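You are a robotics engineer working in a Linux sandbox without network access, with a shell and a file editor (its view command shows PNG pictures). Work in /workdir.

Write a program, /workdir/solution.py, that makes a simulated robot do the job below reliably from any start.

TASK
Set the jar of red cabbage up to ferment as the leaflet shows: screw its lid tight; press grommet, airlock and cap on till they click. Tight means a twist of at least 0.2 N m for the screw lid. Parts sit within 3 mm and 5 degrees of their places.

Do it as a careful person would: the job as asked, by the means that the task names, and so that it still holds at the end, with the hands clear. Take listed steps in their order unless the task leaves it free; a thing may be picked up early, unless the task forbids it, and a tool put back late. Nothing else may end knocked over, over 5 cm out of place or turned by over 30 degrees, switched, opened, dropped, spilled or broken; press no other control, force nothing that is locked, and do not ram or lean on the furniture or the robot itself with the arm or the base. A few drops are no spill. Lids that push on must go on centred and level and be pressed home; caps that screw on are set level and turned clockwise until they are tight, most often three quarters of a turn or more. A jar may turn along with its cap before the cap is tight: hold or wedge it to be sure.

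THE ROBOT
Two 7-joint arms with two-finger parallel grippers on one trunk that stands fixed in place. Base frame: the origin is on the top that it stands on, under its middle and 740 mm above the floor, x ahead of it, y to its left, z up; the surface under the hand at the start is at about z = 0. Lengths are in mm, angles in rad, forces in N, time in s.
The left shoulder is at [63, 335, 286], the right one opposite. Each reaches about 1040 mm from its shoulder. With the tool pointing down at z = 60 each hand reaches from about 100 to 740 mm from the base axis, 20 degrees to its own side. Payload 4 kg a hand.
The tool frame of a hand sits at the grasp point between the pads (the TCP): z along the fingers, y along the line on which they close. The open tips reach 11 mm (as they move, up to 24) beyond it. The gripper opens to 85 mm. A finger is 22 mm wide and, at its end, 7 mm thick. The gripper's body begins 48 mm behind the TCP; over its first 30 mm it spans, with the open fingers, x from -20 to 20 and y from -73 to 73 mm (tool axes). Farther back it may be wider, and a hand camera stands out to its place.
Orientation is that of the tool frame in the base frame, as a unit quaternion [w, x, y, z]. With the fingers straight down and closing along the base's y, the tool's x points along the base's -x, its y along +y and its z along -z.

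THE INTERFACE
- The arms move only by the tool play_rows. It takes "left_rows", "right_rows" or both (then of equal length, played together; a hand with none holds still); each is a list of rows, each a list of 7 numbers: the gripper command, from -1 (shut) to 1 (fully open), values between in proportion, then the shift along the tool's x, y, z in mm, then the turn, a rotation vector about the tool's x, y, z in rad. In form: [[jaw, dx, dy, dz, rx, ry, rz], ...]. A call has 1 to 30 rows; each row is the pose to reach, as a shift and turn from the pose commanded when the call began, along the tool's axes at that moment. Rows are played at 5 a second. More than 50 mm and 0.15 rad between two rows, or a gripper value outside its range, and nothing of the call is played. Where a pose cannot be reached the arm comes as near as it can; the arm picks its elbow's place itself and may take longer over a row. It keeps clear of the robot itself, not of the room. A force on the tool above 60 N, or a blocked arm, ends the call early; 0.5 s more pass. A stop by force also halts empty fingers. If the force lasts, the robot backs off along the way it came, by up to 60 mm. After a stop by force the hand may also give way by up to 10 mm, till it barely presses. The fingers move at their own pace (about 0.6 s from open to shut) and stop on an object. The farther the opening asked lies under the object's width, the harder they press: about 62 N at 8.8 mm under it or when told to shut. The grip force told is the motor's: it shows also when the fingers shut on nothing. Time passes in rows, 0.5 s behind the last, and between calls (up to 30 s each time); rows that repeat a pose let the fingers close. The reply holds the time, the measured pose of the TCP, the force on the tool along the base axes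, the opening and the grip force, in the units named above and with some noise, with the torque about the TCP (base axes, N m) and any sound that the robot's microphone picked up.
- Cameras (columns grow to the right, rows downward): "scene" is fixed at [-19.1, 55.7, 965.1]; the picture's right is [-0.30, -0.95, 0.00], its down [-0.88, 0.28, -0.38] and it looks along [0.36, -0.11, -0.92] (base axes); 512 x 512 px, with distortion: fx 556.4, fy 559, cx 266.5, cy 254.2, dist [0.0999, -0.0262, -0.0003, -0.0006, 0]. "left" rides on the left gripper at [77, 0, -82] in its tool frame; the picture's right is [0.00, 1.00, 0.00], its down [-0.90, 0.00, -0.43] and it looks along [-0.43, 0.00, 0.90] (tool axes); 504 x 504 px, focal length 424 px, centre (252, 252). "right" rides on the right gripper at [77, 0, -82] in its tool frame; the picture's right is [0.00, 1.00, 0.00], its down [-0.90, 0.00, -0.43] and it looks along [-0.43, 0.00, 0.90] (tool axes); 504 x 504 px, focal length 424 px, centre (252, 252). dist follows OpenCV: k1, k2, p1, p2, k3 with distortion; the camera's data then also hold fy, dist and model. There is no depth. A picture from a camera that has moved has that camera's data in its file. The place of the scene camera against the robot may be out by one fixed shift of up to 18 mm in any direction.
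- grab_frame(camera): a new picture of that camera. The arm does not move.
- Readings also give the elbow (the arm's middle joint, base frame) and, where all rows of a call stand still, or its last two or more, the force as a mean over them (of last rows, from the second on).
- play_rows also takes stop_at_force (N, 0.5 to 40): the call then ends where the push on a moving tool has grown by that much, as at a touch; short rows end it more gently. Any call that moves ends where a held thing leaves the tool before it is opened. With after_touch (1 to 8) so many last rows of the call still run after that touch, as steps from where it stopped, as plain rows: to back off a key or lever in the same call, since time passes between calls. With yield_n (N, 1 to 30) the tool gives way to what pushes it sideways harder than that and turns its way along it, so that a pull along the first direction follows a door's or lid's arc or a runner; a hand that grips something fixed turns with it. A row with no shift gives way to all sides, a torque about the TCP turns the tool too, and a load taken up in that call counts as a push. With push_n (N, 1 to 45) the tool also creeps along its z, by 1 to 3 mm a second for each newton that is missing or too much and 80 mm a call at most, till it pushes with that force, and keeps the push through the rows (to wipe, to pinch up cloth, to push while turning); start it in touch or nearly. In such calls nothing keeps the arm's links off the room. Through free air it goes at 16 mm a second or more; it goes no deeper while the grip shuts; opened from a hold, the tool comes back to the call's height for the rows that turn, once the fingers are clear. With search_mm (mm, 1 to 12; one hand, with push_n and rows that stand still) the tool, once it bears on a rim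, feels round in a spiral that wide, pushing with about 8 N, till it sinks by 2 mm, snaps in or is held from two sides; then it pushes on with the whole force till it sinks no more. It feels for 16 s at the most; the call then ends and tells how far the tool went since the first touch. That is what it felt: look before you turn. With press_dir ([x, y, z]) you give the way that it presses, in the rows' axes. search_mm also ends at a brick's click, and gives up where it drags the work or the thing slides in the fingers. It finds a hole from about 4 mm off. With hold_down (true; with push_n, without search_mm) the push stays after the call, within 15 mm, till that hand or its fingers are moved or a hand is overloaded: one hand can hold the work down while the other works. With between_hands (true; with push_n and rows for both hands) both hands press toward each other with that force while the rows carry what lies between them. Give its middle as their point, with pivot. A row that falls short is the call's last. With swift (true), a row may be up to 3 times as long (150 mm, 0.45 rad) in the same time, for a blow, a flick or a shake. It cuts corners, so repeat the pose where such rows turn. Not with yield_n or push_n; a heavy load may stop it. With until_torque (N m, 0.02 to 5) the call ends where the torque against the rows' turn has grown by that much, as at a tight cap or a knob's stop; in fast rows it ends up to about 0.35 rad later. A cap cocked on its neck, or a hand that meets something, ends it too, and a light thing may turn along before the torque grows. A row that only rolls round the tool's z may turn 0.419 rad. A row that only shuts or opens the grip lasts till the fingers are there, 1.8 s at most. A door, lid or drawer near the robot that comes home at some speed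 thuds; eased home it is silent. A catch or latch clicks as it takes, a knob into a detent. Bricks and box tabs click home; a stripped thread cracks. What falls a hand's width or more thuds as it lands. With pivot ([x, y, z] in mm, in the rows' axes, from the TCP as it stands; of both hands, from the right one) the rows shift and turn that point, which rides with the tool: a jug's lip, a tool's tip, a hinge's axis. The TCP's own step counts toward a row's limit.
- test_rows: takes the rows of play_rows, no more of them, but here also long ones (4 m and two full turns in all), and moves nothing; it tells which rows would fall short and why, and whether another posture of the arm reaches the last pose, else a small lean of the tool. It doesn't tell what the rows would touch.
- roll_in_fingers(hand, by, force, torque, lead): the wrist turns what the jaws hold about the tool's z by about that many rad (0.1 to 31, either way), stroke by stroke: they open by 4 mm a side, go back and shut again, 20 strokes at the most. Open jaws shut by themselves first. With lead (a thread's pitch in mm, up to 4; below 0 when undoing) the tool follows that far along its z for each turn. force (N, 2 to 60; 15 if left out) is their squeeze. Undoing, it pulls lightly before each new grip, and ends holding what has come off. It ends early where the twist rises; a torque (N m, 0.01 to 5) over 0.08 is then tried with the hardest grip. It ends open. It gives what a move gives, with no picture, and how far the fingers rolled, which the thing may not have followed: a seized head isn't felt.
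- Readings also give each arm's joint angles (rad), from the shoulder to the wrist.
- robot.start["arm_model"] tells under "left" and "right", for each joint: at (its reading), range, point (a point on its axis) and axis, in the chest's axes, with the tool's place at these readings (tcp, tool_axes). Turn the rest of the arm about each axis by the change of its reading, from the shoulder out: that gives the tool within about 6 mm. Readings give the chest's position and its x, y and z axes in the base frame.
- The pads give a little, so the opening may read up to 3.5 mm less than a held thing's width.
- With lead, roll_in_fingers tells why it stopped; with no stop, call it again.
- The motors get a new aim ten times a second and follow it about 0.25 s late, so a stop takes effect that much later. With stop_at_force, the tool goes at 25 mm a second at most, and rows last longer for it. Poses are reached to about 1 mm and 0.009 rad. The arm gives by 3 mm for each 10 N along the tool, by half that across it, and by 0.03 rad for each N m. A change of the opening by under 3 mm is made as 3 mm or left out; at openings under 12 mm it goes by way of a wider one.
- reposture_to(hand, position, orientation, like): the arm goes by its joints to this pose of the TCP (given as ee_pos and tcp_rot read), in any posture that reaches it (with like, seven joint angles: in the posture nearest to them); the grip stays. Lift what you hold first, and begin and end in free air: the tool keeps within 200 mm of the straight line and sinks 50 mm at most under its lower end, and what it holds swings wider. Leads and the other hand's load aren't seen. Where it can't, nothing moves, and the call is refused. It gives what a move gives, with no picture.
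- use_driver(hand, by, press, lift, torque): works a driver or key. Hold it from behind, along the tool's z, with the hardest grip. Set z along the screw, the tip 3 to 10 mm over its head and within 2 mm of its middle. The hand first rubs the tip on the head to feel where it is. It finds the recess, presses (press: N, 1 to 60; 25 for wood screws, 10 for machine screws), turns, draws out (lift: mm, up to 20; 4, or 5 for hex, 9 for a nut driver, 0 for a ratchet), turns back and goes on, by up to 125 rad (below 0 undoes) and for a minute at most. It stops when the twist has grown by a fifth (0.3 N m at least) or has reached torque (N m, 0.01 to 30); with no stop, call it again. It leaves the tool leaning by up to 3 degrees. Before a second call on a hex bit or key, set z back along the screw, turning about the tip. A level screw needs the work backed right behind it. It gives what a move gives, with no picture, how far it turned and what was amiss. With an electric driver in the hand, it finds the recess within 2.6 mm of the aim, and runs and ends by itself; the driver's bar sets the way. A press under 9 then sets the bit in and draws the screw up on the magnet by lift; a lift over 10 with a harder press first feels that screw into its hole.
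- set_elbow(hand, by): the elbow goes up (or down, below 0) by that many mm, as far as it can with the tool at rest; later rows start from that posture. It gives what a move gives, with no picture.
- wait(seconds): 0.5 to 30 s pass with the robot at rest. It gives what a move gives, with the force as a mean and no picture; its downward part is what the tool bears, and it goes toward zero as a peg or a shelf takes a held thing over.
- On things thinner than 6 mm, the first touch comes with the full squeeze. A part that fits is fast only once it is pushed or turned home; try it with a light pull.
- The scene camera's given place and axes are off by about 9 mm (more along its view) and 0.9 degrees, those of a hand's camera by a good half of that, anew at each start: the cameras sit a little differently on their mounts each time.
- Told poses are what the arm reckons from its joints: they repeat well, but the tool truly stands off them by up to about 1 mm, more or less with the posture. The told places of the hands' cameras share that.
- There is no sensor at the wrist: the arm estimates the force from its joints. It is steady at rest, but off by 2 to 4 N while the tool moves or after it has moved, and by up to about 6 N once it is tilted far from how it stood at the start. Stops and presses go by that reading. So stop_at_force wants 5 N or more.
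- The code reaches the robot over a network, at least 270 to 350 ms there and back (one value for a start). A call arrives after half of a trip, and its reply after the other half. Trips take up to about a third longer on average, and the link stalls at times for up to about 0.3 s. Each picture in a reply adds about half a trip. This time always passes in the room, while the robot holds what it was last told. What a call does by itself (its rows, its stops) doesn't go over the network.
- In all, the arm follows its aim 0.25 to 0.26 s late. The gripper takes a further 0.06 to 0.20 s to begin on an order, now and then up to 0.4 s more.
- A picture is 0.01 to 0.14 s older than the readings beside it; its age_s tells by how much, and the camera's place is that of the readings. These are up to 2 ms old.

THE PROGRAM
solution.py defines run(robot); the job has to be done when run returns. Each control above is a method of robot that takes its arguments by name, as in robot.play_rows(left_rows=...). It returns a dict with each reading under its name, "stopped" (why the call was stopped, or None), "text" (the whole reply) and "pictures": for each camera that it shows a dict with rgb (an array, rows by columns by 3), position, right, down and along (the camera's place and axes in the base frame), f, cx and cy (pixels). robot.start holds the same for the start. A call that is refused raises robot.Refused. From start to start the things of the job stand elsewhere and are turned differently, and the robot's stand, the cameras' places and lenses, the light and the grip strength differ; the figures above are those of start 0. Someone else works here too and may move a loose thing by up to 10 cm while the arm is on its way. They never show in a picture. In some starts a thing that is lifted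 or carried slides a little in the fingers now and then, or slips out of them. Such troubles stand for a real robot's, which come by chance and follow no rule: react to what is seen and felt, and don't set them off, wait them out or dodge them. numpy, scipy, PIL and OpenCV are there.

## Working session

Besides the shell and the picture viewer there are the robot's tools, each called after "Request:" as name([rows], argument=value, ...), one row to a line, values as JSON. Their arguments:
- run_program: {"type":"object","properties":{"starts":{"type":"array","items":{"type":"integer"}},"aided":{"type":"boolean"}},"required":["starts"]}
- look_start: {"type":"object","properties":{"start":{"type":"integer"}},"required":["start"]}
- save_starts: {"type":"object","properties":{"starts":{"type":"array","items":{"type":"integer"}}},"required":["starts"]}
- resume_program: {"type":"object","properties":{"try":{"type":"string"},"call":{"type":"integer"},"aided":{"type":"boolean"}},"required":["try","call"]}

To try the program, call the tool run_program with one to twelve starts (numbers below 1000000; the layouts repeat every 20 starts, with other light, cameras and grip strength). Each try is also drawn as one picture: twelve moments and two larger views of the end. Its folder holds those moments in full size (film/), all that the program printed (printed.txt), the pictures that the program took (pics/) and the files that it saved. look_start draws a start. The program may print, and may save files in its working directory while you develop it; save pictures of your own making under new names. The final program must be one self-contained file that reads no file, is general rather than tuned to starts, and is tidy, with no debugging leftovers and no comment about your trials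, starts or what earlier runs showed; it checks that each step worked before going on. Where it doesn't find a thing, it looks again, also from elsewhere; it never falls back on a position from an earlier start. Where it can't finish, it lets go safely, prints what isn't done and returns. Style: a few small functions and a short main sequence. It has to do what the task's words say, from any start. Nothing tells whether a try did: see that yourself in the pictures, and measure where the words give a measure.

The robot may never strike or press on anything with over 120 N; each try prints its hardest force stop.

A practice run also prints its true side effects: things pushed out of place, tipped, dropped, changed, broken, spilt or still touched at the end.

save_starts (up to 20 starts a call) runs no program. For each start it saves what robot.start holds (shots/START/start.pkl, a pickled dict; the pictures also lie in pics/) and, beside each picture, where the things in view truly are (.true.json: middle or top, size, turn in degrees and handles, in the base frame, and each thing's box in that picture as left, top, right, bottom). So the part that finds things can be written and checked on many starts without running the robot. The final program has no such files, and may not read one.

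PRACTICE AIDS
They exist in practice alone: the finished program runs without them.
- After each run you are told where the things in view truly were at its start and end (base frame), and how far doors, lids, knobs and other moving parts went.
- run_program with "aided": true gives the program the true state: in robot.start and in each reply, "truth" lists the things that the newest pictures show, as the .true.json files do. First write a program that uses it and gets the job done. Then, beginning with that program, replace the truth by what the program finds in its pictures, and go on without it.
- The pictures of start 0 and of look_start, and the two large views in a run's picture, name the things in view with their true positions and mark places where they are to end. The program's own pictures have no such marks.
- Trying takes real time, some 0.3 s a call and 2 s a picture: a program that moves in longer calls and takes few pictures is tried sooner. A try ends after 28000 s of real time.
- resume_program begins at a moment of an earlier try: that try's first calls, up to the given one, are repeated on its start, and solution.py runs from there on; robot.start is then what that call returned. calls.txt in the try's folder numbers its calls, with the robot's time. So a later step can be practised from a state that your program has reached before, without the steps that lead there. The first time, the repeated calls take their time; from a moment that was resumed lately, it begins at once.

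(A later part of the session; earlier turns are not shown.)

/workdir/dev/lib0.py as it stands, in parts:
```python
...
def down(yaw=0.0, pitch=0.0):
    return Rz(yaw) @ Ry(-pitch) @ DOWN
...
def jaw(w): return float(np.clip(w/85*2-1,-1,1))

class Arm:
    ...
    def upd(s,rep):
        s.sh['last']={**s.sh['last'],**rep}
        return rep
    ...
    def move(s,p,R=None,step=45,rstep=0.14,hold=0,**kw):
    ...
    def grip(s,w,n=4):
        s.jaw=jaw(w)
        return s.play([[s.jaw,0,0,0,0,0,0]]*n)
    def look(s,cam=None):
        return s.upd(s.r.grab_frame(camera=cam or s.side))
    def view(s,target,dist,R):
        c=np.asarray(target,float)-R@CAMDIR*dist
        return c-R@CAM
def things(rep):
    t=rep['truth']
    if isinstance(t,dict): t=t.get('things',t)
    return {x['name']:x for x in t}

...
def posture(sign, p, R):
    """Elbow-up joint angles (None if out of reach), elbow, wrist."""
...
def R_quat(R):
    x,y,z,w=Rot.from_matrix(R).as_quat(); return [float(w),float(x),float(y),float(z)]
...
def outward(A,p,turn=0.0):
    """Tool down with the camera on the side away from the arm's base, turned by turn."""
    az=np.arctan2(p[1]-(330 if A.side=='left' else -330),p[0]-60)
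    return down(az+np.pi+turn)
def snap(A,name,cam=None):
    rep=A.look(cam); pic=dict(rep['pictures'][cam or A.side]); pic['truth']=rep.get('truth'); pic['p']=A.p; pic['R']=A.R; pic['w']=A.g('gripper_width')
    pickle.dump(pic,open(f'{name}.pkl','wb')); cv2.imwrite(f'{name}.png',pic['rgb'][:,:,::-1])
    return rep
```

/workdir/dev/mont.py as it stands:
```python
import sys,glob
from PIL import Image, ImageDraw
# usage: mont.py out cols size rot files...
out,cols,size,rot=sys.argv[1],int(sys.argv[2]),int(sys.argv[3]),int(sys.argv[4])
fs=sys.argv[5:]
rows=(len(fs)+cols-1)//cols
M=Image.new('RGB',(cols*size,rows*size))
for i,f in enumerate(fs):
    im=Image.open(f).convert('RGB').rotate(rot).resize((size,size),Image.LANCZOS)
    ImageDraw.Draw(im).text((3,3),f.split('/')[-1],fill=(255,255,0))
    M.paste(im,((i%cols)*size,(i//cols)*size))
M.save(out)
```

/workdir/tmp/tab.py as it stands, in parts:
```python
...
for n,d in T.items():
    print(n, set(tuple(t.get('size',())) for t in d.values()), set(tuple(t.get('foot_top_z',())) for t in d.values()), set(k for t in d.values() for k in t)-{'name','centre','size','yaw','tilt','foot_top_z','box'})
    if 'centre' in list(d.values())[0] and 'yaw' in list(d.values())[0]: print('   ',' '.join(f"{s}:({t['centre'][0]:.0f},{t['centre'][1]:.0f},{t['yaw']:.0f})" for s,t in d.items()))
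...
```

Request:
run_program(starts=[0,9,19], aided=true)

```text
start 0: the program ran to its end; ended at 90 s after 46 calls; force stops 0; side effects: none; picture: runs/005_start0/film.png
truly, at the start (base frame, mm): jar of red cabbage middle [268.0, -102.0, 70.0], turned -90.0 degrees; press grid middle [478.0, -232.0, 16.0], turned 173.0 degrees; stoneware weight middle [384.0, -371.0, 13.0], turned 63.0 degrees; sealing ring middle [186.0, 112.0, 19.0], turned -90.0 degrees; float middle [430.0, -145.0, 17.0], turned -90.0 degrees; screw lid middle [301.0, -233.0, 22.0], turned -8.0 degrees; grommet middle [296.0, 86.0, 36.0], turned -90.0 degrees; airlock cup middle [321.0, 183.0, 18.0], turned 48.0 degrees; airlock cap middle [156.0, -37.0, 8.0], turned 179.0 degrees; leaflet middle [454.0, 94.0, 133.0], turned -90.0 degrees; new burr middle [220.0, -460.0, 41.0], turned -90.0 degrees; coffee mill middle [255.0, -590.0, 103.0], turned -90.0 degrees; leaflet middle [721.0, 80.0, 133.0], turned 90.0 degrees; drying rest middle [231.0, 113.0, 17.0], turned -90.0 degrees
truly, at the end (base frame, mm): jar of red cabbage middle [268.0, -102.0, 70.0], turned -90.0 degrees; press grid middle [478.0, -232.0, 16.0], turned 173.0 degrees; stoneware weight middle [384.0, -371.0, 13.0], turned 63.0 degrees; sealing ring middle [186.0, 112.0, 19.0], turned -90.0 degrees; float middle [430.0, -145.0, 17.0], turned -90.0 degrees; screw lid middle [301.0, -233.0, 22.0], turned -8.0 degrees; grommet middle [296.0, 86.0, 36.0], turned -90.0 degrees; airlock cup middle [321.0, 183.0, 18.0], turned 48.0 degrees; airlock cap middle [156.0, -37.0, 8.0], turned 179.0 degrees; knurled nut middle [255.0, -590.0, 205.0], turned -90.0 degrees; copper hopper middle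 [255.0, -590.0, 144.0], turned -90.0 degrees; coffee mill middle [255.0, -590.0, 103.0], turned -90.0 degrees; new burr middle [220.0, -460.0, 41.0], turned -90.0 degrees; scrap tray middle [240.0, -755.0, 14.0], turned -90.0 degrees; leaflet middle [529.0, -740.0, 133.0], turned -90.0 degrees
pos: [289.9, 119.9, 310.4]
left_tcp_rot: [0.0, 0.098, 0.995, 0.0]
left_contact_force: [1.6, 1.7, -0.5]
left_ft_torque: [-0.26, 0.37, 0.1]
left_gripper_width: 85.2
left_grasp_force: 0.1
left_joint angles: [0.634, 0.024, -0.106, 1.826, 0.003, 1.292, 2.599]
left_elbow: [70.8, 328.9, 706.0]
right_ee_pos: [280.2, -600.2, 380.1]
right_tcp_rot: [0.002, 0.903, -0.429, 0.0]
right_contact_force: [-1.2, -0.4, 1.1]
right_ft_torque: [-0.06, -0.05, 0.01]
right_gripper_width: 85.2
right_grasp_force: 0.0
right_joint angles: [-0.785, 0.079, 0.113, 1.541, -0.005, 1.52, 0.012]
right_elbow: [80.0, -358.0, 705.0]
chest position: [0.1, -0.1, 285.9]
chest axes: [[1.0, 0.0, 0.0], [0.0, 1.0, 0.0], [0.0, 0.0, 1.0]]
[290.2 119.7 310.3] [0.634, 0.026, -0.106, 1.824, 0.003, 1.292, 2.599]
[290.1 119.8 310.1] [0.639, 0.03, -0.101, 1.822, 0.003, 1.297, 1.56]
[289.9 120.1 310. ] [0.644, 0.026, -0.096, 1.826, 0.005, 1.293, 0.517]
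[290.  120.1 309.9] [0.646, 0.026, -0.089, 1.826, -0.002, 1.292, -0.515]
[289.9 119.6 309.9] [0.654, 0.026, -0.086, 1.826, 0.003, 1.29, -1.564]
[289.9 119.4 309.8] [0.663, 0.024, -0.08, 1.827, 0.005, 1.288, -2.601]
[238.8 100.5 200.1] [0.731, 0.115, -0.188, 2.126, 0.024, 0.906, -2.227]
[239.7 100.3 200.6] [-0.188, 0.475, -1.463, 2.105, 0.55, 1.049, -0.646]
[240.1 100.  200.5] [-0.042, 1.042, -1.927, 2.101, 0.937, 1.574, 0.948]
swing left [280. 600. 360.] like [-0.89  0.09  0.    1.6  -0.    1.46 -0.  ] got [-0.932, 0.087, -0.045, 1.595, 0.003, 1.459, 0.003] err [-0.4 -0.2  0.1] dt 6.3 None
swing right [ 290. -120.  310.] like [ 0.74  0.02  0.    1.83 -0.    1.29 -2.6 ] got [0.522, 0.03, -0.22, 1.82, 0.009, 1.293, -2.601] err [ 0.2 -0.7  0.4] dt 8.6 None
[ 290.2 -120.7  310.4] [0.522, 0.03, -0.22, 1.82, 0.009, 1.293, -2.599]
[ 290.3 -119.5  310. ] [0.496, 0.033, -0.248, 1.817, 0.009, 1.295, -1.567]
[ 290.1 -120.   309.8] [0.466, 0.031, -0.276, 1.822, 0.007, 1.29, -0.52]
[ 289.9 -119.8  309.7] [0.442, 0.031, -0.304, 1.82, 0.01, 1.29, 0.517]
[ 290.  -119.7  309.6] [0.412, 0.031, -0.332, 1.822, 0.009, 1.286, 1.552]
[ 290.  -119.9  309.8] [0.384, 0.035, -0.363, 1.819, 0.012, 1.292, 2.594]
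[ 239.9 -100.1  200. ] [0.51, 0.129, -0.436, 2.121, 0.072, 0.902, 2.115]
[ 240.  -100.1  199.9] [1.915, 0.169, 1.166, 2.159, -0.199, 0.923, 0.265]
[239.7 -99.7 200.7] [2.077, 0.689, 1.829, 2.162, -0.702, 1.267, -1.232]
swing right [ 280. -600.  380.] like [-0.89  0.08  0.    1.54  0.    1.52 -0.  ] got [-0.787, 0.08, 0.117, 1.541, -0.01, 1.525, 0.019] err [-0.7  0.1 -0.2] dt 8.4 None

start 9: the program ran to its end; ended at 87 s after 46 calls; force stops 0; side effects: none; picture: runs/005_start9/film.png
truly, at the start (base frame, mm): jar of red cabbage middle [306.0, 48.0, 70.0], turned -110.0 degrees; press grid middle [387.0, -221.0, 16.0], turned -110.0 degrees; stoneware weight middle [458.0, -105.0, 13.0], turned -165.0 degrees; sealing ring middle [179.0, 219.0, 19.0], turned -80.0 degrees; float middle [165.0, 34.0, 17.0], turned 164.0 degrees; screw lid middle [141.0, -84.0, 22.0], turned -75.0 degrees; grommet middle [292.0, 211.0, 36.0], turned -80.0 degrees; airlock cup middle [195.0, 357.0, 18.0], turned -113.0 degrees; airlock cap middle [319.0, 374.0, 8.0], turned 43.0 degrees; leaflet middle [529.0, 180.0, 133.0], turned -90.0 degrees; drying rest middle [223.0, 227.0, 17.0], turned -80.0 degrees; leaflet middle [721.0, 230.0, 133.0], turned 90.0 degrees
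truly, at the end (base frame, mm): jar of red cabbage middle [306.0, 48.0, 70.0], turned -110.0 degrees; press grid middle [387.0, -221.0, 16.0], turned -110.0 degrees; stoneware weight middle [458.0, -105.0, 13.0], turned -165.0 degrees; sealing ring middle [179.0, 219.0, 19.0], turned -80.0 degrees; float middle [165.0, 34.0, 17.0], turned 164.0 degrees; screw lid middle [141.0, -84.0, 22.0], turned -75.0 degrees; grommet middle [292.0, 211.0, 36.0], turned -80.0 degrees; airlock cup middle [195.0, 357.0, 18.0], turned -113.0 degrees; airlock cap middle [319.0, 374.0, 8.0], turned 43.0 degrees; knurled nut middle [255.0, -440.0, 205.0], turned -90.0 degrees; copper hopper middle [255.0, -440.0, 144.0], turned -90.0 degrees; coffee mill middle [255.0, -440.0, 103.0], turned -90.0 degrees; scrap tray middle [240.0, -605.0, 14.0], turned -90.0 degrees; leaflet middle [529.0, -590.0, 133.0], turned -90.0 degrees; mill crank middle [345.0, -683.0, 19.0], turned -90.0 degrees
 120.2, 309.7]
left_tcp_rot: [-0.001, 0.099, 0.995, 0.002]
left_contact_force: [-0.3, 1.6, 1.6]
left_ft_torque: [-0.19, -0.09, 0.03]
left_gripper_width: 85.3
left_grasp_force: 0.2
left_joint angles: [0.894, 0.021, 0.161, 1.831, -0.002, 1.293, 2.608]
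left_elbow: [70.8, 325.9, 705.8]
right_ee_pos: [280.5, -599.7, 380.0]
right_tcp_rot: [-0.001, 0.904, -0.428, 0.0]
right_contact_force: [0.3, 1.0, -0.6]
right_ft_torque: [-0.16, 0.15, 0.02]
right_gripper_width: 85.3
right_grasp_force: 0.0
right_joint angles: [-0.84, 0.082, 0.056, 1.538, -0.007, 1.524, 0.012]
right_elbow: [79.3, -358.9, 705.3]
chest position: [0.1, -0.1, 285.9]
chest axes: [[1.0, 0.0, 0.0], [0.0, 1.0, 0.0], [0.0, 0.0, 1.0]]
[290.  120.1 310. ] [0.894, 0.021, 0.161, 1.831, -0.002, 1.293, 2.608]
[290.4 120.3 309.8] [0.88, 0.019, 0.152, 1.833, -0.007, 1.292, 1.571]
[290.4 120.2 309.6] [0.867, 0.019, 0.14, 1.833, -0.007, 1.29, 0.536]
[290.4 119.9 309.5] [0.86, 0.023, 0.129, 1.831, -0.003, 1.292, -0.511]
[290.  120.1 310.2] [0.852, 0.017, 0.122, 1.834, -0.005, 1.288, -1.546]
[290.3 119.9 309.9] [0.843, 0.019, 0.112, 1.833, -0.003, 1.288, -2.592]
[238.8 100.3 199.9] [1.016, 0.106, 0.124, 2.133, -0.016, 0.908, -2.178]
[239.1 100.  200.2] [-0.166, 0.398, -1.37, 2.107, 0.469, 1.002, -0.546]
[239.2 100.4 200.3] [-0.075, 0.97, -1.871, 2.101, 0.906, 1.496, 1.014]
swing left [280. 600. 360.] like [-0.89  0.09  0.    1.6  -0.    1.46 -0.  ] got [-0.953, 0.087, -0.068, 1.595, 0.007, 1.459, -0.002] err [-0.4  0.4  0.7] dt 6.2 None
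swing right [ 290. -120.  310.] like [ 0.74  0.02  0.    1.83 -0.    1.29 -2.6 ] got [0.469, 0.031, -0.279, 1.822, 0.014, 1.292, -2.611] err [-0.2 -0.1  0.1] dt 8.5 None
[ 290.  -120.2  310.1] [0.469, 0.031, -0.278, 1.82, 0.014, 1.292, -2.611]
[ 290.  -120.   309.9] [0.443, 0.031, -0.304, 1.82, 0.012, 1.29, -1.566]
[ 290.1 -120.2  309.9] [0.419, 0.033, -0.33, 1.82, 0.014, 1.29, -0.532]
[ 290.2 -120.5  309.9] [0.389, 0.037, -0.358, 1.817, 0.014, 1.295, 0.515]
[ 290.3 -120.4  309.7] [0.36, 0.035, -0.387, 1.82, 0.016, 1.288, 1.548]
[ 290.3 -119.7  310.4] [0.333, 0.038, -0.419, 1.815, 0.017, 1.292, 2.585]
[ 239.8 -100.8  199.2] [0.463, 0.133, -0.485, 2.124, 0.079, 0.899, 2.11]
[ 239.6 -100.   199.6] [1.857, 0.159, 1.089, 2.155, -0.176, 0.923, 0.237]
[ 239.8 -100.2  199.6] [2.091, 0.618, 1.775, 2.164, -0.656, 1.206, -1.297]
swing right [ 280. -600.  380.] like [-0.89  0.08  0.    1.54  0.    1.52 -0.  ] got [-0.857, 0.08, 0.037, 1.541, -0.002, 1.518, 0.005] err [-0.1 -0.1 -0.2] dt 8.4 None

start 19: the program ran to its end; ended at 90 s after 46 calls; force stops 0; side effects: none; picture: runs/005_start19/film.png
truly, at the start (base frame, mm): jar of red cabbage middle [231.0, -90.0, 70.0], turned -99.0 degrees; press grid middle [308.0, -229.0, 16.0], turned 4.0 degrees; stoneware weight middle [400.0, -336.0, 13.0], turned 64.0 degrees; sealing ring middle [183.0, 47.0, 19.0], turned -89.0 degrees; screw lid middle [260.0, -343.0, 22.0], turned 76.0 degrees; grommet middle [294.0, 22.0, 36.0], turned -89.0 degrees; airlock cup middle [208.0, -212.0, 18.0], turned -115.0 degrees; airlock cap middle [77.0, 200.0, 8.0], turned 112.0 degrees; leaflet middle [467.0, 4.0, 133.0], turned -88.0 degrees; orange t-shirt middle [707.0, -319.0, 36.0], its own corners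 (two of the hem, then the upper outer ends) [[786.0, -314.0, 5.0], [714.0, -322.0, 5.0], [658.0, -221.0, 5.0], [762.0, -396.0, 5.0]], the middle of its top edge [623.0, -296.0, 9.0], 20% lying open; enamel basin middle [710.0, -310.0, 40.0], turned 90.0 degrees; leaflet middle [671.0, 80.0, 133.0], turned 90.0 degrees; drying rest middle [228.0, 48.0, 17.0], turned -89.0 degrees
truly, at the end (base frame, mm): jar of red cabbage middle [231.0, -90.0, 70.0], turned -99.0 degrees; press grid middle [308.0, -229.0, 16.0], turned 4.0 degrees; stoneware weight middle [400.0, -336.0, 13.0], turned 64.0 degrees; sealing ring middle [183.0, 47.0, 19.0], turned -89.0 degrees; screw lid middle [260.0, -343.0, 22.0], turned 76.0 degrees; grommet middle [294.0, 22.0, 36.0], turned -89.0 degrees; airlock cup middle [208.0, -212.0, 18.0], turned -115.0 degrees; airlock cap middle [77.0, 200.0, 8.0], turned 112.0 degrees; knurled nut middle [205.0, -590.0, 205.0], turned -90.0 degrees; copper hopper middle [205.0, -590.0, 144.0], turned -90.0 degrees; coffee mill middle [205.0, -590.0, 103.0], turned -90.0 degrees; leaflet middle [479.0, -740.0, 133.0], turned -90.0 degrees; new burr middle [170.0, -460.0, 41.0], turned -90.0 degrees; scrap tray middle [190.0, -755.0, 14.0], turned -90.0 degrees
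e_pos: [289.9, 119.7, 310.1]
left_tcp_rot: [-0.002, 0.099, 0.995, 0.0]
left_contact_force: [1.3, 2.0, 0.1]
left_ft_torque: [-0.21, 0.31, 0.01]
left_gripper_width: 85.1
left_grasp_force: 0.1
left_joint angles: [0.557, 0.03, -0.183, 1.822, 0.005, 1.293, 2.599]
left_elbow: [72.9, 329.1, 705.7]
right_ee_pos: [280.5, -599.5, 380.3]
right_tcp_rot: [0.0, 0.903, -0.429, 0.001]
right_contact_force: [-0.1, -0.3, -0.2]
right_ft_torque: [0.21, 0.19, -0.08]
right_gripper_width: 85.1
right_grasp_force: 0.0
right_joint angles: [-0.951, 0.082, -0.068, 1.538, 0.005, 1.52, -0.003]
right_elbow: [75.0, -361.1, 704.9]
chest position: [0.0, -0.2, 286.0]
chest axes: [[1.0, 0.0, 0.0], [0.0, 1.0, 0.0], [0.0, 0.0, 1.0]]
[290.  119.7 310. ] [0.557, 0.031, -0.183, 1.822, 0.005, 1.293, 2.599]
[290.  119.5 309.8] [0.567, 0.028, -0.173, 1.824, 0.005, 1.29, 1.559]
[290.1 119.7 309.7] [0.576, 0.03, -0.162, 1.822, 0.003, 1.292, 0.518]
[290.3 119.8 309.6] [0.588, 0.03, -0.152, 1.824, 0.005, 1.29, -0.522]
[290.3 119.8 310.3] [0.597, 0.026, -0.14, 1.824, 0.002, 1.29, -1.557]
[289.8 120.4 310. ] [0.607, 0.023, -0.133, 1.829, 0.007, 1.286, -2.608]
[239.4 100.  200.3] [0.682, 0.12, -0.243, 2.121, 0.035, 0.911, -2.234]
[239.8  99.9 199.6] [-0.185, 0.506, -1.48, 2.101, 0.574, 1.07, -0.675]
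[239.4  99.6 199.6] [-0.024, 1.068, -1.946, 2.103, 0.949, 1.604, 0.927]
swing left [280. 600. 360.] like [-0.89  0.09  0.    1.6  -0.    1.46 -0.  ] got [-0.942, 0.086, -0.052, 1.597, 0.0, 1.457, 0.002] err [-0.4  0.1  0.3] dt 6.6 None
swing right [ 290. -120.  310.] like [ 0.74  0.02  0.    1.83 -0.    1.29 -2.6 ] got [0.506, 0.028, -0.232, 1.824, 0.002, 1.288, -2.601] err [-0.3  0.2  0. ] dt 8.5 None
[ 289.9 -119.9  309.9] [0.506, 0.03, -0.232, 1.824, 0.002, 1.288, -2.601]
[ 290.1 -120.2  309.7] [0.483, 0.031, -0.26, 1.822, 0.01, 1.292, -1.566]
[ 290.  -120.2  309.7] [0.457, 0.033, -0.29, 1.82, 0.014, 1.292, -0.527]
[ 290.1 -120.6  309.7] [0.428, 0.033, -0.316, 1.82, 0.01, 1.292, 0.515]
[ 289.9 -120.1  309.6] [0.4, 0.033, -0.347, 1.822, 0.012, 1.286, 1.552]
[ 290.  -119.6  310.3] [0.37, 0.031, -0.375, 1.82, 0.009, 1.286, 2.59]
[ 239.7 -101.4  199.7] [0.503, 0.136, -0.449, 2.115, 0.082, 0.915, 2.115]
[ 240.1 -101.8  200. ] [1.904, 0.173, 1.157, 2.155, -0.195, 0.934, 0.278]
[ 239.9 -100.9  199.7] [2.07, 0.686, 1.813, 2.155, -0.689, 1.267, -1.234]
swing right [ 280. -600.  380.] like [-0.89  0.08  0.    1.54  0.    1.52 -0.  ] got [-0.78, 0.082, 0.124, 1.538, -0.01, 1.527, 0.016] err [-0.4 -0.1  0.3] dt 8.4 None
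```

```bash
cd /workdir/runs/005_start0 && python3 ../../dev/mont.py ../../tmp/m.png 6 320 0 left_?.png right_?.png; cd /workdir; cat > tmp/ba.py <<'E'
import pickle,numpy as np,cv2,sys,time,itertools
from scipy.spatial.transform import Rotation as Rot
from scipy.optimize import least_squares
np.set_printoptions(precision=3,suppress=True,linewidth=150)
def pose(pic,m):
    A=np.array([pic['right'],pic['down'],pic['along']]).T
    return A@Rot.from_rotvec(m[3:]).as_matrix(), pic['position']+A@m[:3]
def rays(pic,m,uv):
    A,c=pose(pic,m)
    d=np.c_[(uv-[pic['cx'],pic['cy']])/pic['f'],np.ones(len(uv))]@A.T
    return c,d/np.linalg.norm(d,axis=1)[:,None]
def matches(pics):
    sift=cv2.SIFT_create(1500,contrastThreshold=0.008,enable_precise_upscale=True)
    mask=np.full((504,504),255,np.uint8); mask[305:,:125]=0; mask[305:,379:]=0
    feats=[]
    for p in pics:
        k,d=sift.detectAndCompute(cv2.cvtColor(p['rgb'],cv2.COLOR_RGB2GRAY),mask)
        feats.append((np.array([x.pt for x in k]),d))
    out=[]
    for i,j in itertools.combinations(range(len(pics)),2):
        mm=[a for a,b in cv2.BFMatcher().knnMatch(feats[i][1],feats[j][1],k=2) if a.distance<0.8*b.distance]
        if mm: out.append((i,j,feats[i][0][[a.queryIdx for a in mm]],feats[j][0][[a.trainIdx for a in mm]]))
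    return out
def tri(pics,M,m):
    P=[];G=[]
    for i,j,a,b in M:
        c1,d1=rays(pics[i],m,a);c2,d2=rays(pics[j],m,b)
        n=np.cross(d1,d2);s=np.linalg.norm(n,axis=1)
        t1=np.sum(np.cross(c2-c1,d2)*n,1)/s**2;t2=np.sum(np.cross(c2-c1,d1)*n,1)/s**2
        P.append(np.c_[(c1+d1*t1[:,None]+c2+d2*t2[:,None])/2,s,np.minimum(t1,t2)]);G.append(n@(c2-c1)/s/(np.abs(t1)+np.abs(t2))*2*424)
    return np.vstack(P),np.concatenate(G)
for run in sys.argv[1:]:
  for side in ('left','right'):
    allp=[pickle.load(open(f'{run}/{side}_{i}.pkl','rb')) for i in range(9)]
    for sel in (range(9),range(7),(0,1,2,3,4,5,7)):
        pics=[allp[i] for i in sel]
        t0=time.time();M=matches(pics);m=np.zeros(6)
        for gate,zg in ((25,0),(3,6),(1.5,2.5)):
            P,G=tri(pics,M,m);ok=(np.abs(G)<gate)&(P[:,3]>0.15)&(P[:,4]>80)&(P[:,4]<800)
            flat=ok&(np.abs(P[:,2])<zg)
            def res(m):
                P,G=tri(pics,M,m)
                return np.r_[G[ok],(P[:,2]*P[:,3])[flat],m[:3]/20,m[3:]/0.04]
            m=least_squares(res,m,loss='cauchy',f_scale=0.5,x_scale=[1,1,1,.003,.003,.003]).x
        P,G=tri(pics,M,m)
        print(run[-7:],side,m[:3],m[3:]*1000,ok.sum(),flat.sum(),np.median(np.abs(G[ok])).round(2),np.median(P[flat,2]).round(2),'%.1fs'%(time.time()-t0))
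        if sel==range(9): pickle.dump((m,P[ok]),open(f'{run}/{side}_cal.pkl','wb'))
E
python3 tmp/ba.py runs/005_start0 runs/005_start9 runs/005_start19
```

```text
_start0 left [ 8.775 -2.797  1.673] [ 1.98  -9.653  2.507] 1334 12 0.32 0.08 1.4s
_start0 left [ 8.5   -2.502  1.018] [ 2.408 -7.885 -1.581] 1184 10 0.31 0.07 0.9s
_start0 left [ 8.099 -3.195  2.866] [ 2.225 -5.921 -5.666] 1079 10 0.32 -0.09 1.3s
_start0 right [ 1.134 -5.137  5.164] [-11.73  -10.058   1.533] 3593 29 0.3 -0.06 1.9s
_start0 right [ 1.435 -3.142  2.245] [-10.48  -11.307   3.012] 2659 77 0.31 0.07 1.1s
_start0 right [ 1.571 -4.837  3.934] [-12.943 -12.107   4.564] 2704 48 0.28 -0.25 1.2s
_start9 left [ -2.067 -12.619  32.417] [-3.119  5.456  4.366] 2463 17 0.25 -0.01 1.7s
_start9 left [-1.622  0.318  5.762] [-3.59   3.665  7.137] 1838 55 0.23 -0.2 1.1s
_start9 left [-1.853 -3.787 12.14 ] [-4.697  4.875  4.464] 1816 32 0.22 0.07 1.1s
_start9 right [  3.25   17.285 -33.324] [ -6.954   9.265 -10.039] 3477 1 0.25 -0.4 1.8s
_start9 right [  4.122   7.426 -11.661] [-6.879  5.435 -3.97 ] 2224 0 0.23 nan 1.2s
_start9 right [  3.858  12.472 -23.683] [-7.38   7.343 -8.459] 2327 3 0.22 -0.14 1.2s
start19 left [-0.968 -8.191 25.8  ] [-4.668  7.249 13.218] 806 41 0.35 -0.11 2.0s
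start19 left [-1.299 -9.046 27.798] [-4.13   9.508  7.893] 691 50 0.32 -0.05 1.2s
start19 left [-0.848 -8.491 24.886] [-4.246  6.812 13.562] 605 57 0.33 -0.02 1.3s
start19 right [-0.586 -1.    -0.296] [ -0.612 -11.227   2.753] 2709 241 0.26 -0.14 1.9s
start19 right [-1.474 -7.439 13.61 ] [-0.371 -7.458 -2.635] 2041 40 0.24 0.05 1.3s
start19 right [-1.004 -0.648 -1.228] [-0.063 -9.482  0.558] 1975 179 0.26 -0.13 1.2s
numpy/_core/fromnumeric.py:3860: RuntimeWarning: Mean of empty slice.
  return _methods._mean(a, axis=axis, dtype=dtype,
numpy/_core/_methods.py:144: RuntimeWarning: invalid value encountered in scalar divide
  ret = ret.dtype.type(ret / rcount)
```

View /workdir/tmp/m.png

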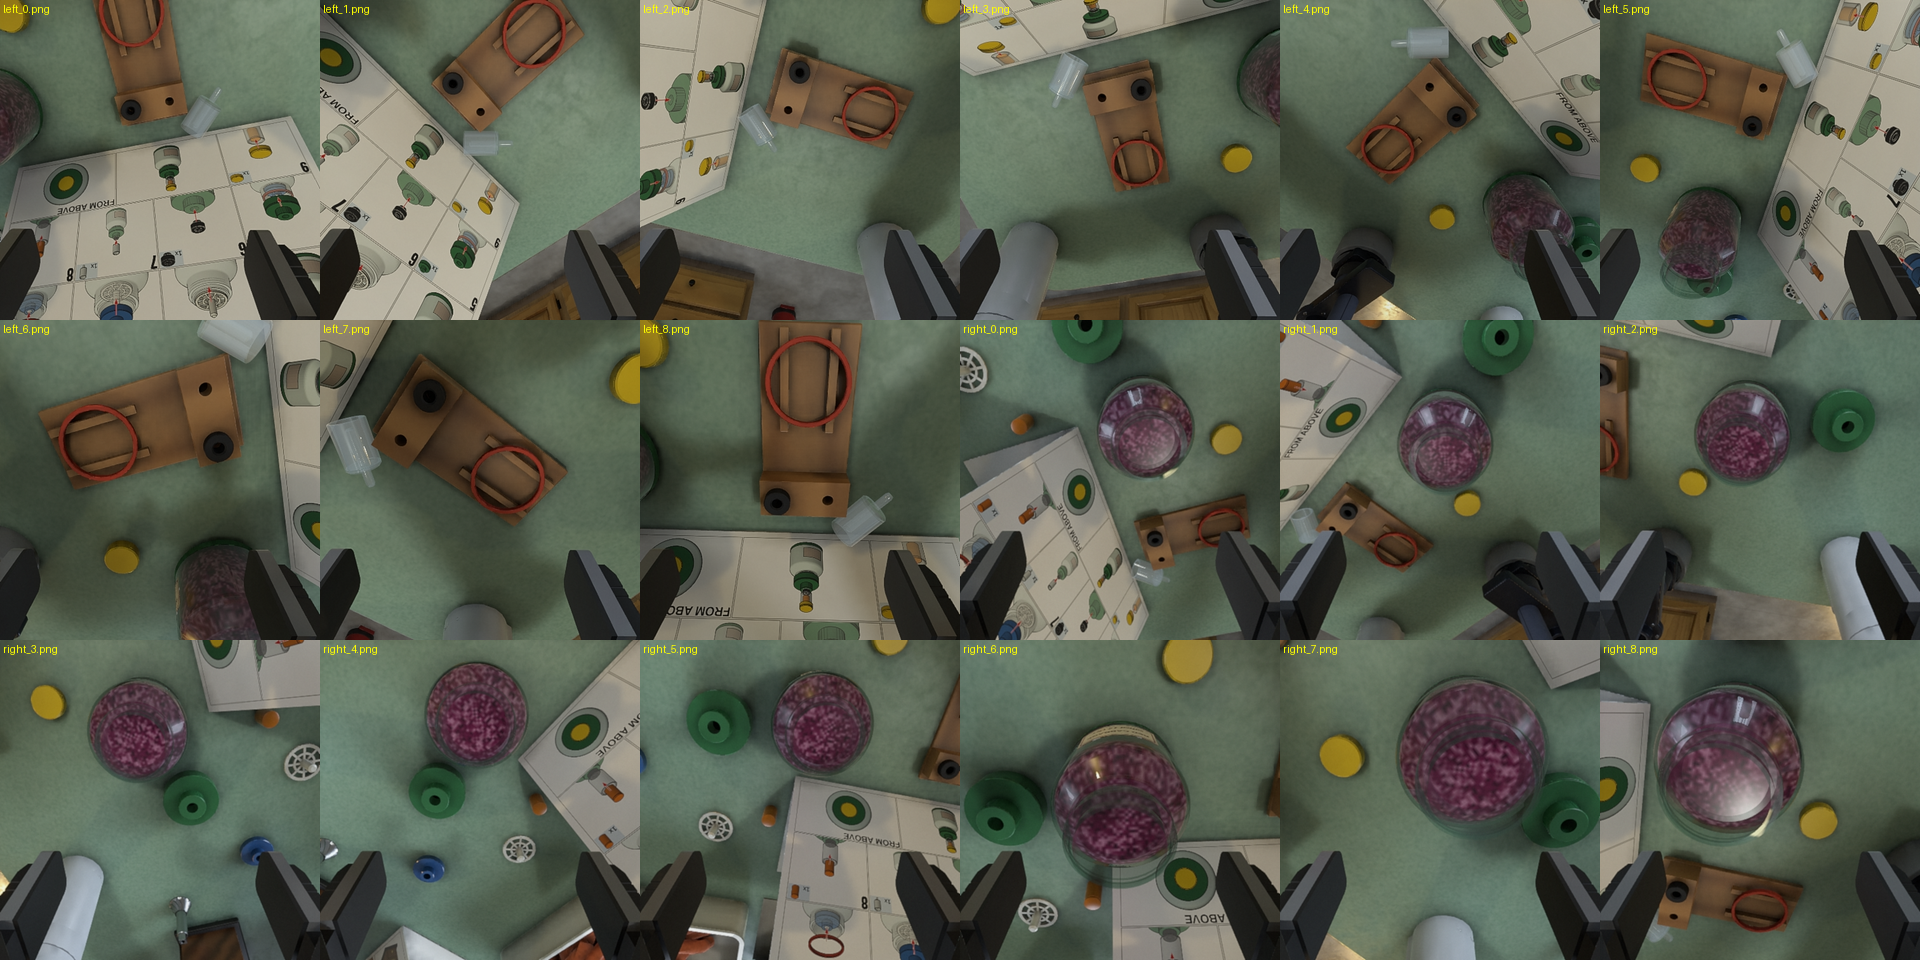

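```bash
cd /workdir; cat > tmp/fing.py <<'E'
import pickle,numpy as np,cv2
out=[]
for f in ('runs/004_start2/grid_top.pkl','runs/005_start0/left_3.pkl'):
    pic=pickle.load(open(f,'rb'))
    im=pic['rgb'][:,:,::-1]
    im=(255*(im/255.)**0.6).astype(np.uint8)
    S=4
    big=cv2.resize(im,None,fx=S,fy=S,interpolation=cv2.INTER_CUBIC)
    Rm=np.array([[0,1,0],[-0.9024,0,-0.431],[-0.431,0,0.9024]])
    def pr(P):
        q=(np.array(P,float)-[77,0,-82])@Rm.T
        return (q[:,:2]/q[:,2:]*424+252)*S
    for s in (1,-1):
        for P in ([[11,s*49.5,11],[11,s*42.5,11],[-11,s*42.5,11],[-11,s*42.5,-26],[11,s*42.5,-26],[11,s*42.5,11]],):
            cv2.polylines(big,[np.int32(pr(P))],False,(0,0,255),1,cv2.LINE_AA)
    out.append(np.hstack([big[290*S:,:120*S],big[290*S:,384*S:]]))
cv2.imwrite('tmp/m.png',np.hstack(out))
E
python3 tmp/fing.py
```

```text
(no output)
```

View /workdir/tmp/m.png

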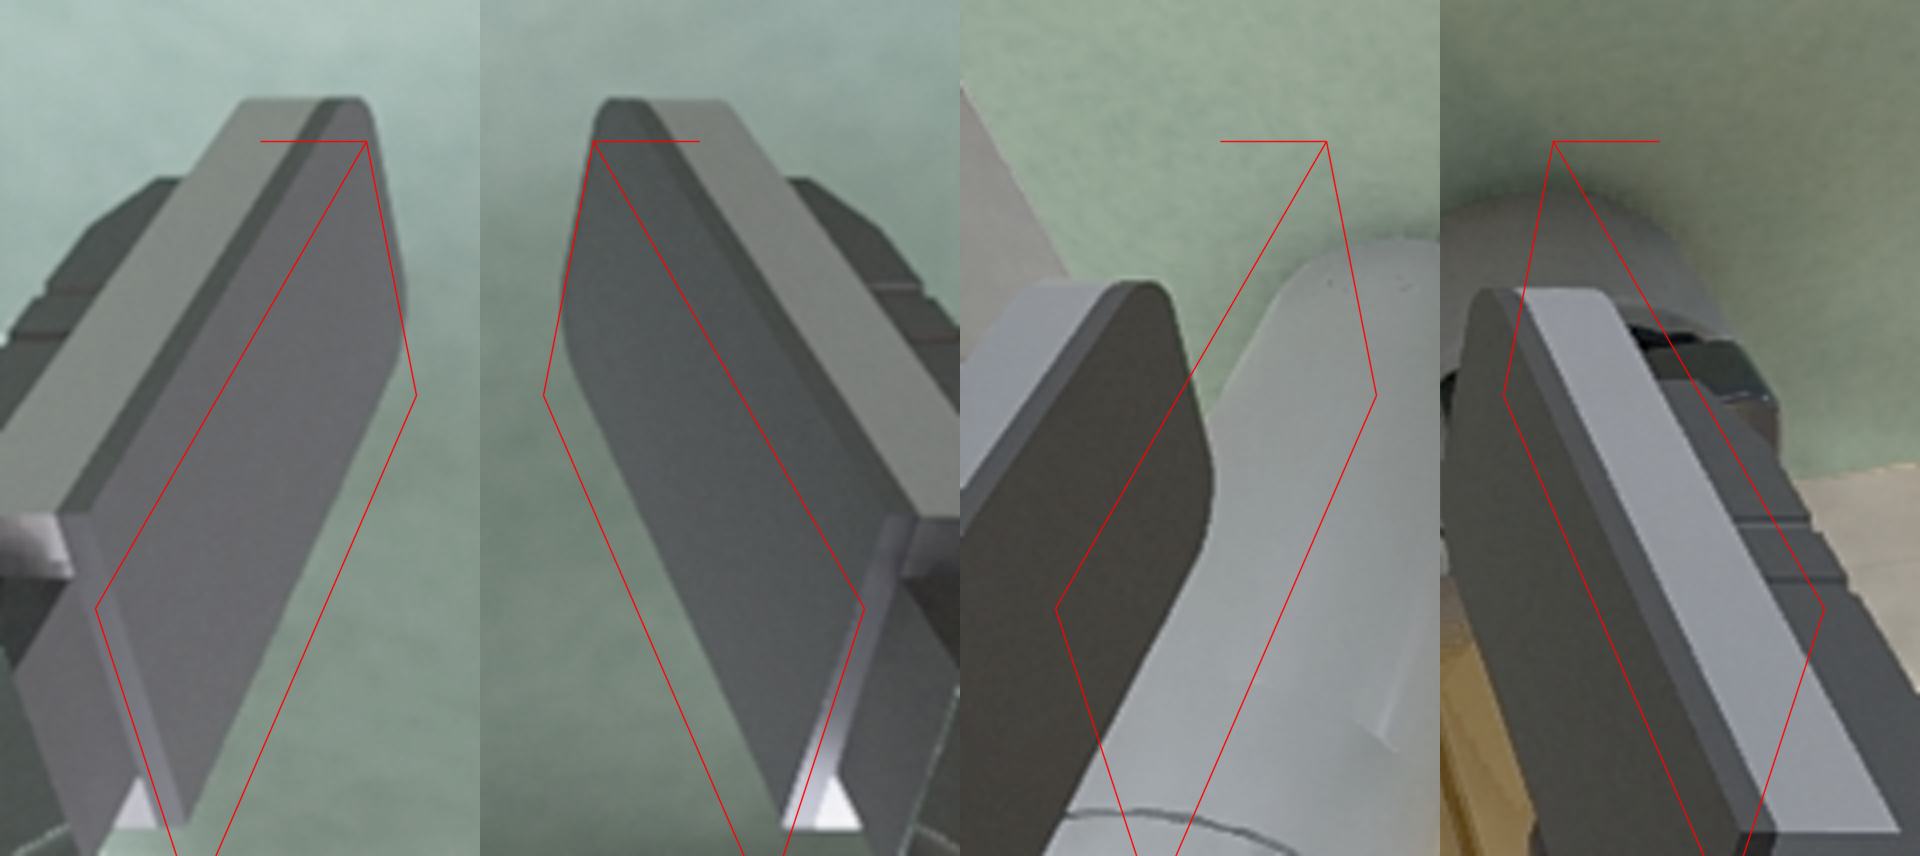

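```bash
cd /workdir && cat >> dev/lib0.py <<'E'
def tipz(w): return 11+0.92*(np.sqrt(57.15**2-(37.6-(85-w)/2)**2)-43.04)
def say(A,tag,rep=None):
    l=A.sh['last']
    snd={k:v for k,v in (rep or {}).items() if k not in KNOWN and not k.startswith(('left','right'))}
    print(tag,'p',A.p,'F',A.F,'Tz',A.g('ft_torque')[2],'w',A.g('gripper_width'),'gf',A.g('grasp_force'),(rep or {}).get('stopped') or '',snd or '')
KNOWN={'stopped','text','clock','chest position','chest axes','truth','pictures'}
def tr(A,*names,cam=None):
    T=things(A.look(cam))
    for n in names:
        for k,t in T.items():
            if n in k: print('   true',k,t['centre'],'yaw',t['yaw'],'tilt',t['tilt'],t['foot_top_z'])
    return T
def fine(A,p,R=None):
    R=A.R if R is None else R
    A.move(p,R,hold=1)
    for _ in range(2):
        if np.linalg.norm(A.p-p)<0.4: break
        A.move(p,R,hold=1)
def qswing(A,p,R):
    q=posture(1 if A.side=='left' else -1,p,R)
    return A.upd(A.r.reposture_to(hand=A.side,position=[float(x) for x in p],orientation=R_quat(R),like=[float(x) for x in q]))
def lower(A,dz,f=6,step=4):
    return A.move(A.p-[0,0,dz],A.R,step=step,stop_at_force=f)
PARK={'left':np.array([280,600,360.]),'right':np.array([280,-600,380.])}
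def park(A):
    A.move([A.p[0],A.p[1],max(A.p[2],340)]); qswing(A,PARK[A.side],outward(A,PARK[A.side]))
E
cat > dev/e4.py <<'E'
def run(robot):
    sh={'last':dict(robot.start)}
    L=Arm(robot,'left',sh); R=Arm(robot,'right',sh)
    T=things(robot.start); c=lambda n:np.array(T[n]['centre'])
    J=c('jar of red cabbage')
    park(L)
    for name,w,tip in (('press grid',12,12),('stoneware weight',24,15)):
        g=c(name); g[2]=tip+tipz(w)
        qswing(R,[g[0],g[1],320],down(-0.8))
        R.jaw=jaw(w+24); R.move(g+[0,0,60]); fine(R,g)
        rep=R.grip(w-4); say(R,'grip',rep)
        R.move([g[0],g[1],215]); snap(R,name[:5]+'_held')
        fine(R,np.array([J[0],J[1],g[2]+150])); snap(R,name[:5]+'_over'); tr(R,name)
        rep=lower(R,60); say(R,'down',rep); snap(R,name[:5]+'_in'); tr(R,name)
        rep=R.grip(w+8); say(R,'open',rep); R.move(R.p+[0,0,60]); snap(R,name[:5]+'_done'); tr(R,name,'jar')
        R.move([R.p[0],R.p[1],320])
    R.jaw=1
    Rv=down(np.pi/2-0.2,0.9); p=R.view(J+[0,0,65],150,Rv); print(p,posture(-1,p,Rv))
    qswing(R,p+[0,0,130],Rv); R.move(p); snap(R,'side1'); say(R,'side')
    R.move(p+[0,0,-25]); snap(R,'side2')
E
cat dev/lib0.py dev/e4.py > solution.py
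```

```text
(no output)
```

Request:
run_program(starts=[0], aided=true)

```text
start 0: the program ran to its end; ended at 83 s after 48 calls; force stops 0; side effects: none; picture: runs/006_start0/film.png
truly, at the start (base frame, mm): jar of red cabbage middle [268.0, -102.0, 70.0], turned -90.0 degrees; press grid middle [478.0, -232.0, 16.0], turned 173.0 degrees; stoneware weight middle [384.0, -371.0, 13.0], turned 63.0 degrees; sealing ring middle [186.0, 112.0, 19.0], turned -90.0 degrees; float middle [430.0, -145.0, 17.0], turned -90.0 degrees; screw lid middle [301.0, -233.0, 22.0], turned -8.0 degrees; grommet middle [296.0, 86.0, 36.0], turned -90.0 degrees; airlock cup middle [321.0, 183.0, 18.0], turned 48.0 degrees; airlock cap middle [156.0, -37.0, 8.0], turned 179.0 degrees; leaflet middle [454.0, 94.0, 133.0], turned -90.0 degrees; new burr middle [220.0, -460.0, 41.0], turned -90.0 degrees; coffee mill middle [255.0, -590.0, 103.0], turned -90.0 degrees; leaflet middle [721.0, 80.0, 133.0], turned 90.0 degrees; drying rest middle [231.0, 113.0, 17.0], turned -90.0 degrees
truly, at the end (base frame, mm): jar of red cabbage middle [268.0, -102.0, 70.0], turned -90.0 degrees; press grid middle [269.0, -102.0, 121.0], turned 173.0 degrees; stoneware weight middle [268.0, -101.0, 122.0], turned 62.0 degrees; sealing ring middle [186.0, 112.0, 19.0], turned -90.0 degrees; float middle [430.0, -145.0, 17.0], turned -90.0 degrees; screw lid middle [301.0, -233.0, 22.0], turned -8.0 degrees; grommet middle [296.0, 86.0, 36.0], turned -90.0 degrees; airlock cup middle [321.0, 183.0, 18.0], turned 48.0 degrees; airlock cap middle [156.0, -37.0, 8.0], turned 179.0 degrees; leaflet middle [454.0, 94.0, 133.0], turned -90.0 degrees; drying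 rest middle [231.0, 113.0, 17.0], turned -90.0 degrees; new burr middle [220.0, -460.0, 41.0], turned -90.0 degrees
[ 477.7 -231.8   35.4] F [-0.9  1.   1.8] Tz -0.03 w 12.0 gf 19.3  
   true press grid [268.0, -102.0, 166.0] yaw 173.0 tilt 0 [150.0, 181.0]
move right [ 267.9 -101.9  125.6] err [ -0.1   0.3 -14.8] stopped in row 13 (right hand): the force on the tool changed by as much as was asked; the commanded pose now lies on the row's line, as far along as the tool got
down p [ 268.  -102.2  140.4] F [-0.7 -0.9  2.4] Tz 0.02 w 12.0 gf 19.2 stopped in row 13 (right hand): the force on the tool changed by as much as was asked; the commanded pose now lies on the row's line, as far along as the tool got {'stopped in row 13 (right hand)': "the force on the tool changed by as much as was asked; the commanded pose now lies on the row's line, as far along as the tool got"}
   true press grid [268.0, -102.0, 121.0] yaw 173.0 tilt 0 [105.0, 136.0]
open p [ 268.2 -102.   140.4] F [-0.6 -0.7  1.9] Tz 0.02 w 19.5 gf 0.1  
   true press grid [269.0, -102.0, 121.0] yaw 173.0 tilt 0 [105.0, 136.0]
   true jar of red cabbage [268.0, -102.0, 70.0] yaw -90.0 tilt 0 [0.0, 140.0]
grip p [ 384.4 -370.8   39. ] F [-0.5 -1.   1.7] Tz -0.06 w 23.7 gf 19.6  
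   true stoneware weight [268.0, -101.0, 162.0] yaw 62.0 tilt 0 [149.0, 175.0]
move right [ 268.6 -102.   128.7] err [  0.4  -0.2 -19. ] stopped in row 13 (right hand): the force on the tool changed by as much as was asked; the commanded pose now lies on the row's line, as far along as the tool got
down p [ 268.2 -101.8  147.7] F [-1.  -0.2  1.5] Tz 0.03 w 23.1 gf 19.7 stopped in row 13 (right hand): the force on the tool changed by as much as was asked; the commanded pose now lies on the row's line, as far along as the tool got {'stopped in row 13 (right hand)': "the force on the tool changed by as much as was asked; the commanded pose now lies on the row's line, as far along as the tool got"}
   true stoneware weight [268.0, -101.0, 122.0] yaw 62.0 tilt 0 [109.0, 134.0]
open p [ 268.1 -102.1  147.6] F [-1.1  0.3  0.8] Tz -0.03 w 32.1 gf 0.1  
   true stoneware weight [268.0, -101.0, 122.0] yaw 62.0 tilt 0 [109.0, 134.0]
   true jar of red cabbage [268.0, -102.0, 70.0] yaw -90.0 tilt 0 [0.0, 140.0]
[ 261.22111619 -135.44128371  177.84319524] [-0.27417574  0.33047948  0.          2.7396584  -1.4406035   0.90729479
 -0.09049412]
move right [ 261.2 -135.4  177.8] err [ -0.2  -0.  -95.3] None
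side p [ 261.4 -135.4  273.1] F [-2.6 -3.2  2.5] Tz -0.18 w 85.2 gf 0.0  
move right [ 261.2 -135.4  152.8] err [-7.00e-01  1.00e-01 -1.18e+02] None
```

```bash
cd /workdir/runs/006_start0 && python3 ../../dev/mont.py ../../tmp/m.png 4 480 180 press_held.png press_over.png press_in.png press_done.png stone_held.png stone_over.png stone_done.png side1.png; cat calls.txt | tr '\n' ';' | cut -c1-1500
```

```text
1 0.9 s play_rows;2 8.7 s reposture_to;3 13.9 s reposture_to;4 15.9 s play_rows;5 17.4 s play_rows;6 18.7 s play_rows;7 20.0 s play_rows;8 22.0 s play_rows;9 23.7 s play_rows;10 24.1 s grab_frame;11 26.6 s play_rows;12 27.8 s play_rows;13 28.2 s grab_frame;14 28.8 s grab_frame;15 32.5 s play_rows;16 32.8 s grab_frame;17 33.4 s grab_frame;18 35.5 s play_rows;19 36.8 s play_rows;20 37.2 s grab_frame;21 37.8 s grab_frame;22 39.4 s play_rows;23 43.2 s reposture_to;24 45.1 s play_rows;25 46.6 s play_rows;26 47.9 s play_rows;27 49.2 s play_rows;28 51.1 s play_rows;29 52.8 s play_rows;30 53.2 s grab_frame;31 55.9 s play_rows;32 57.1 s play_rows;33 58.4 s play_rows;34 58.8 s grab_frame;35 59.4 s grab_frame;36 63.1 s play_rows;37 63.4 s grab_frame;38 64.0 s grab_frame;39 66.1 s play_rows;40 67.4 s play_rows;41 67.8 s grab_frame;42 68.5 s grab_frame;43 70.1 s play_rows;44 78.4 s reposture_to;45 80.3 s play_rows;46 80.7 s grab_frame;47 82.6 s play_rows;48 83.0 s grab_frame;
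```

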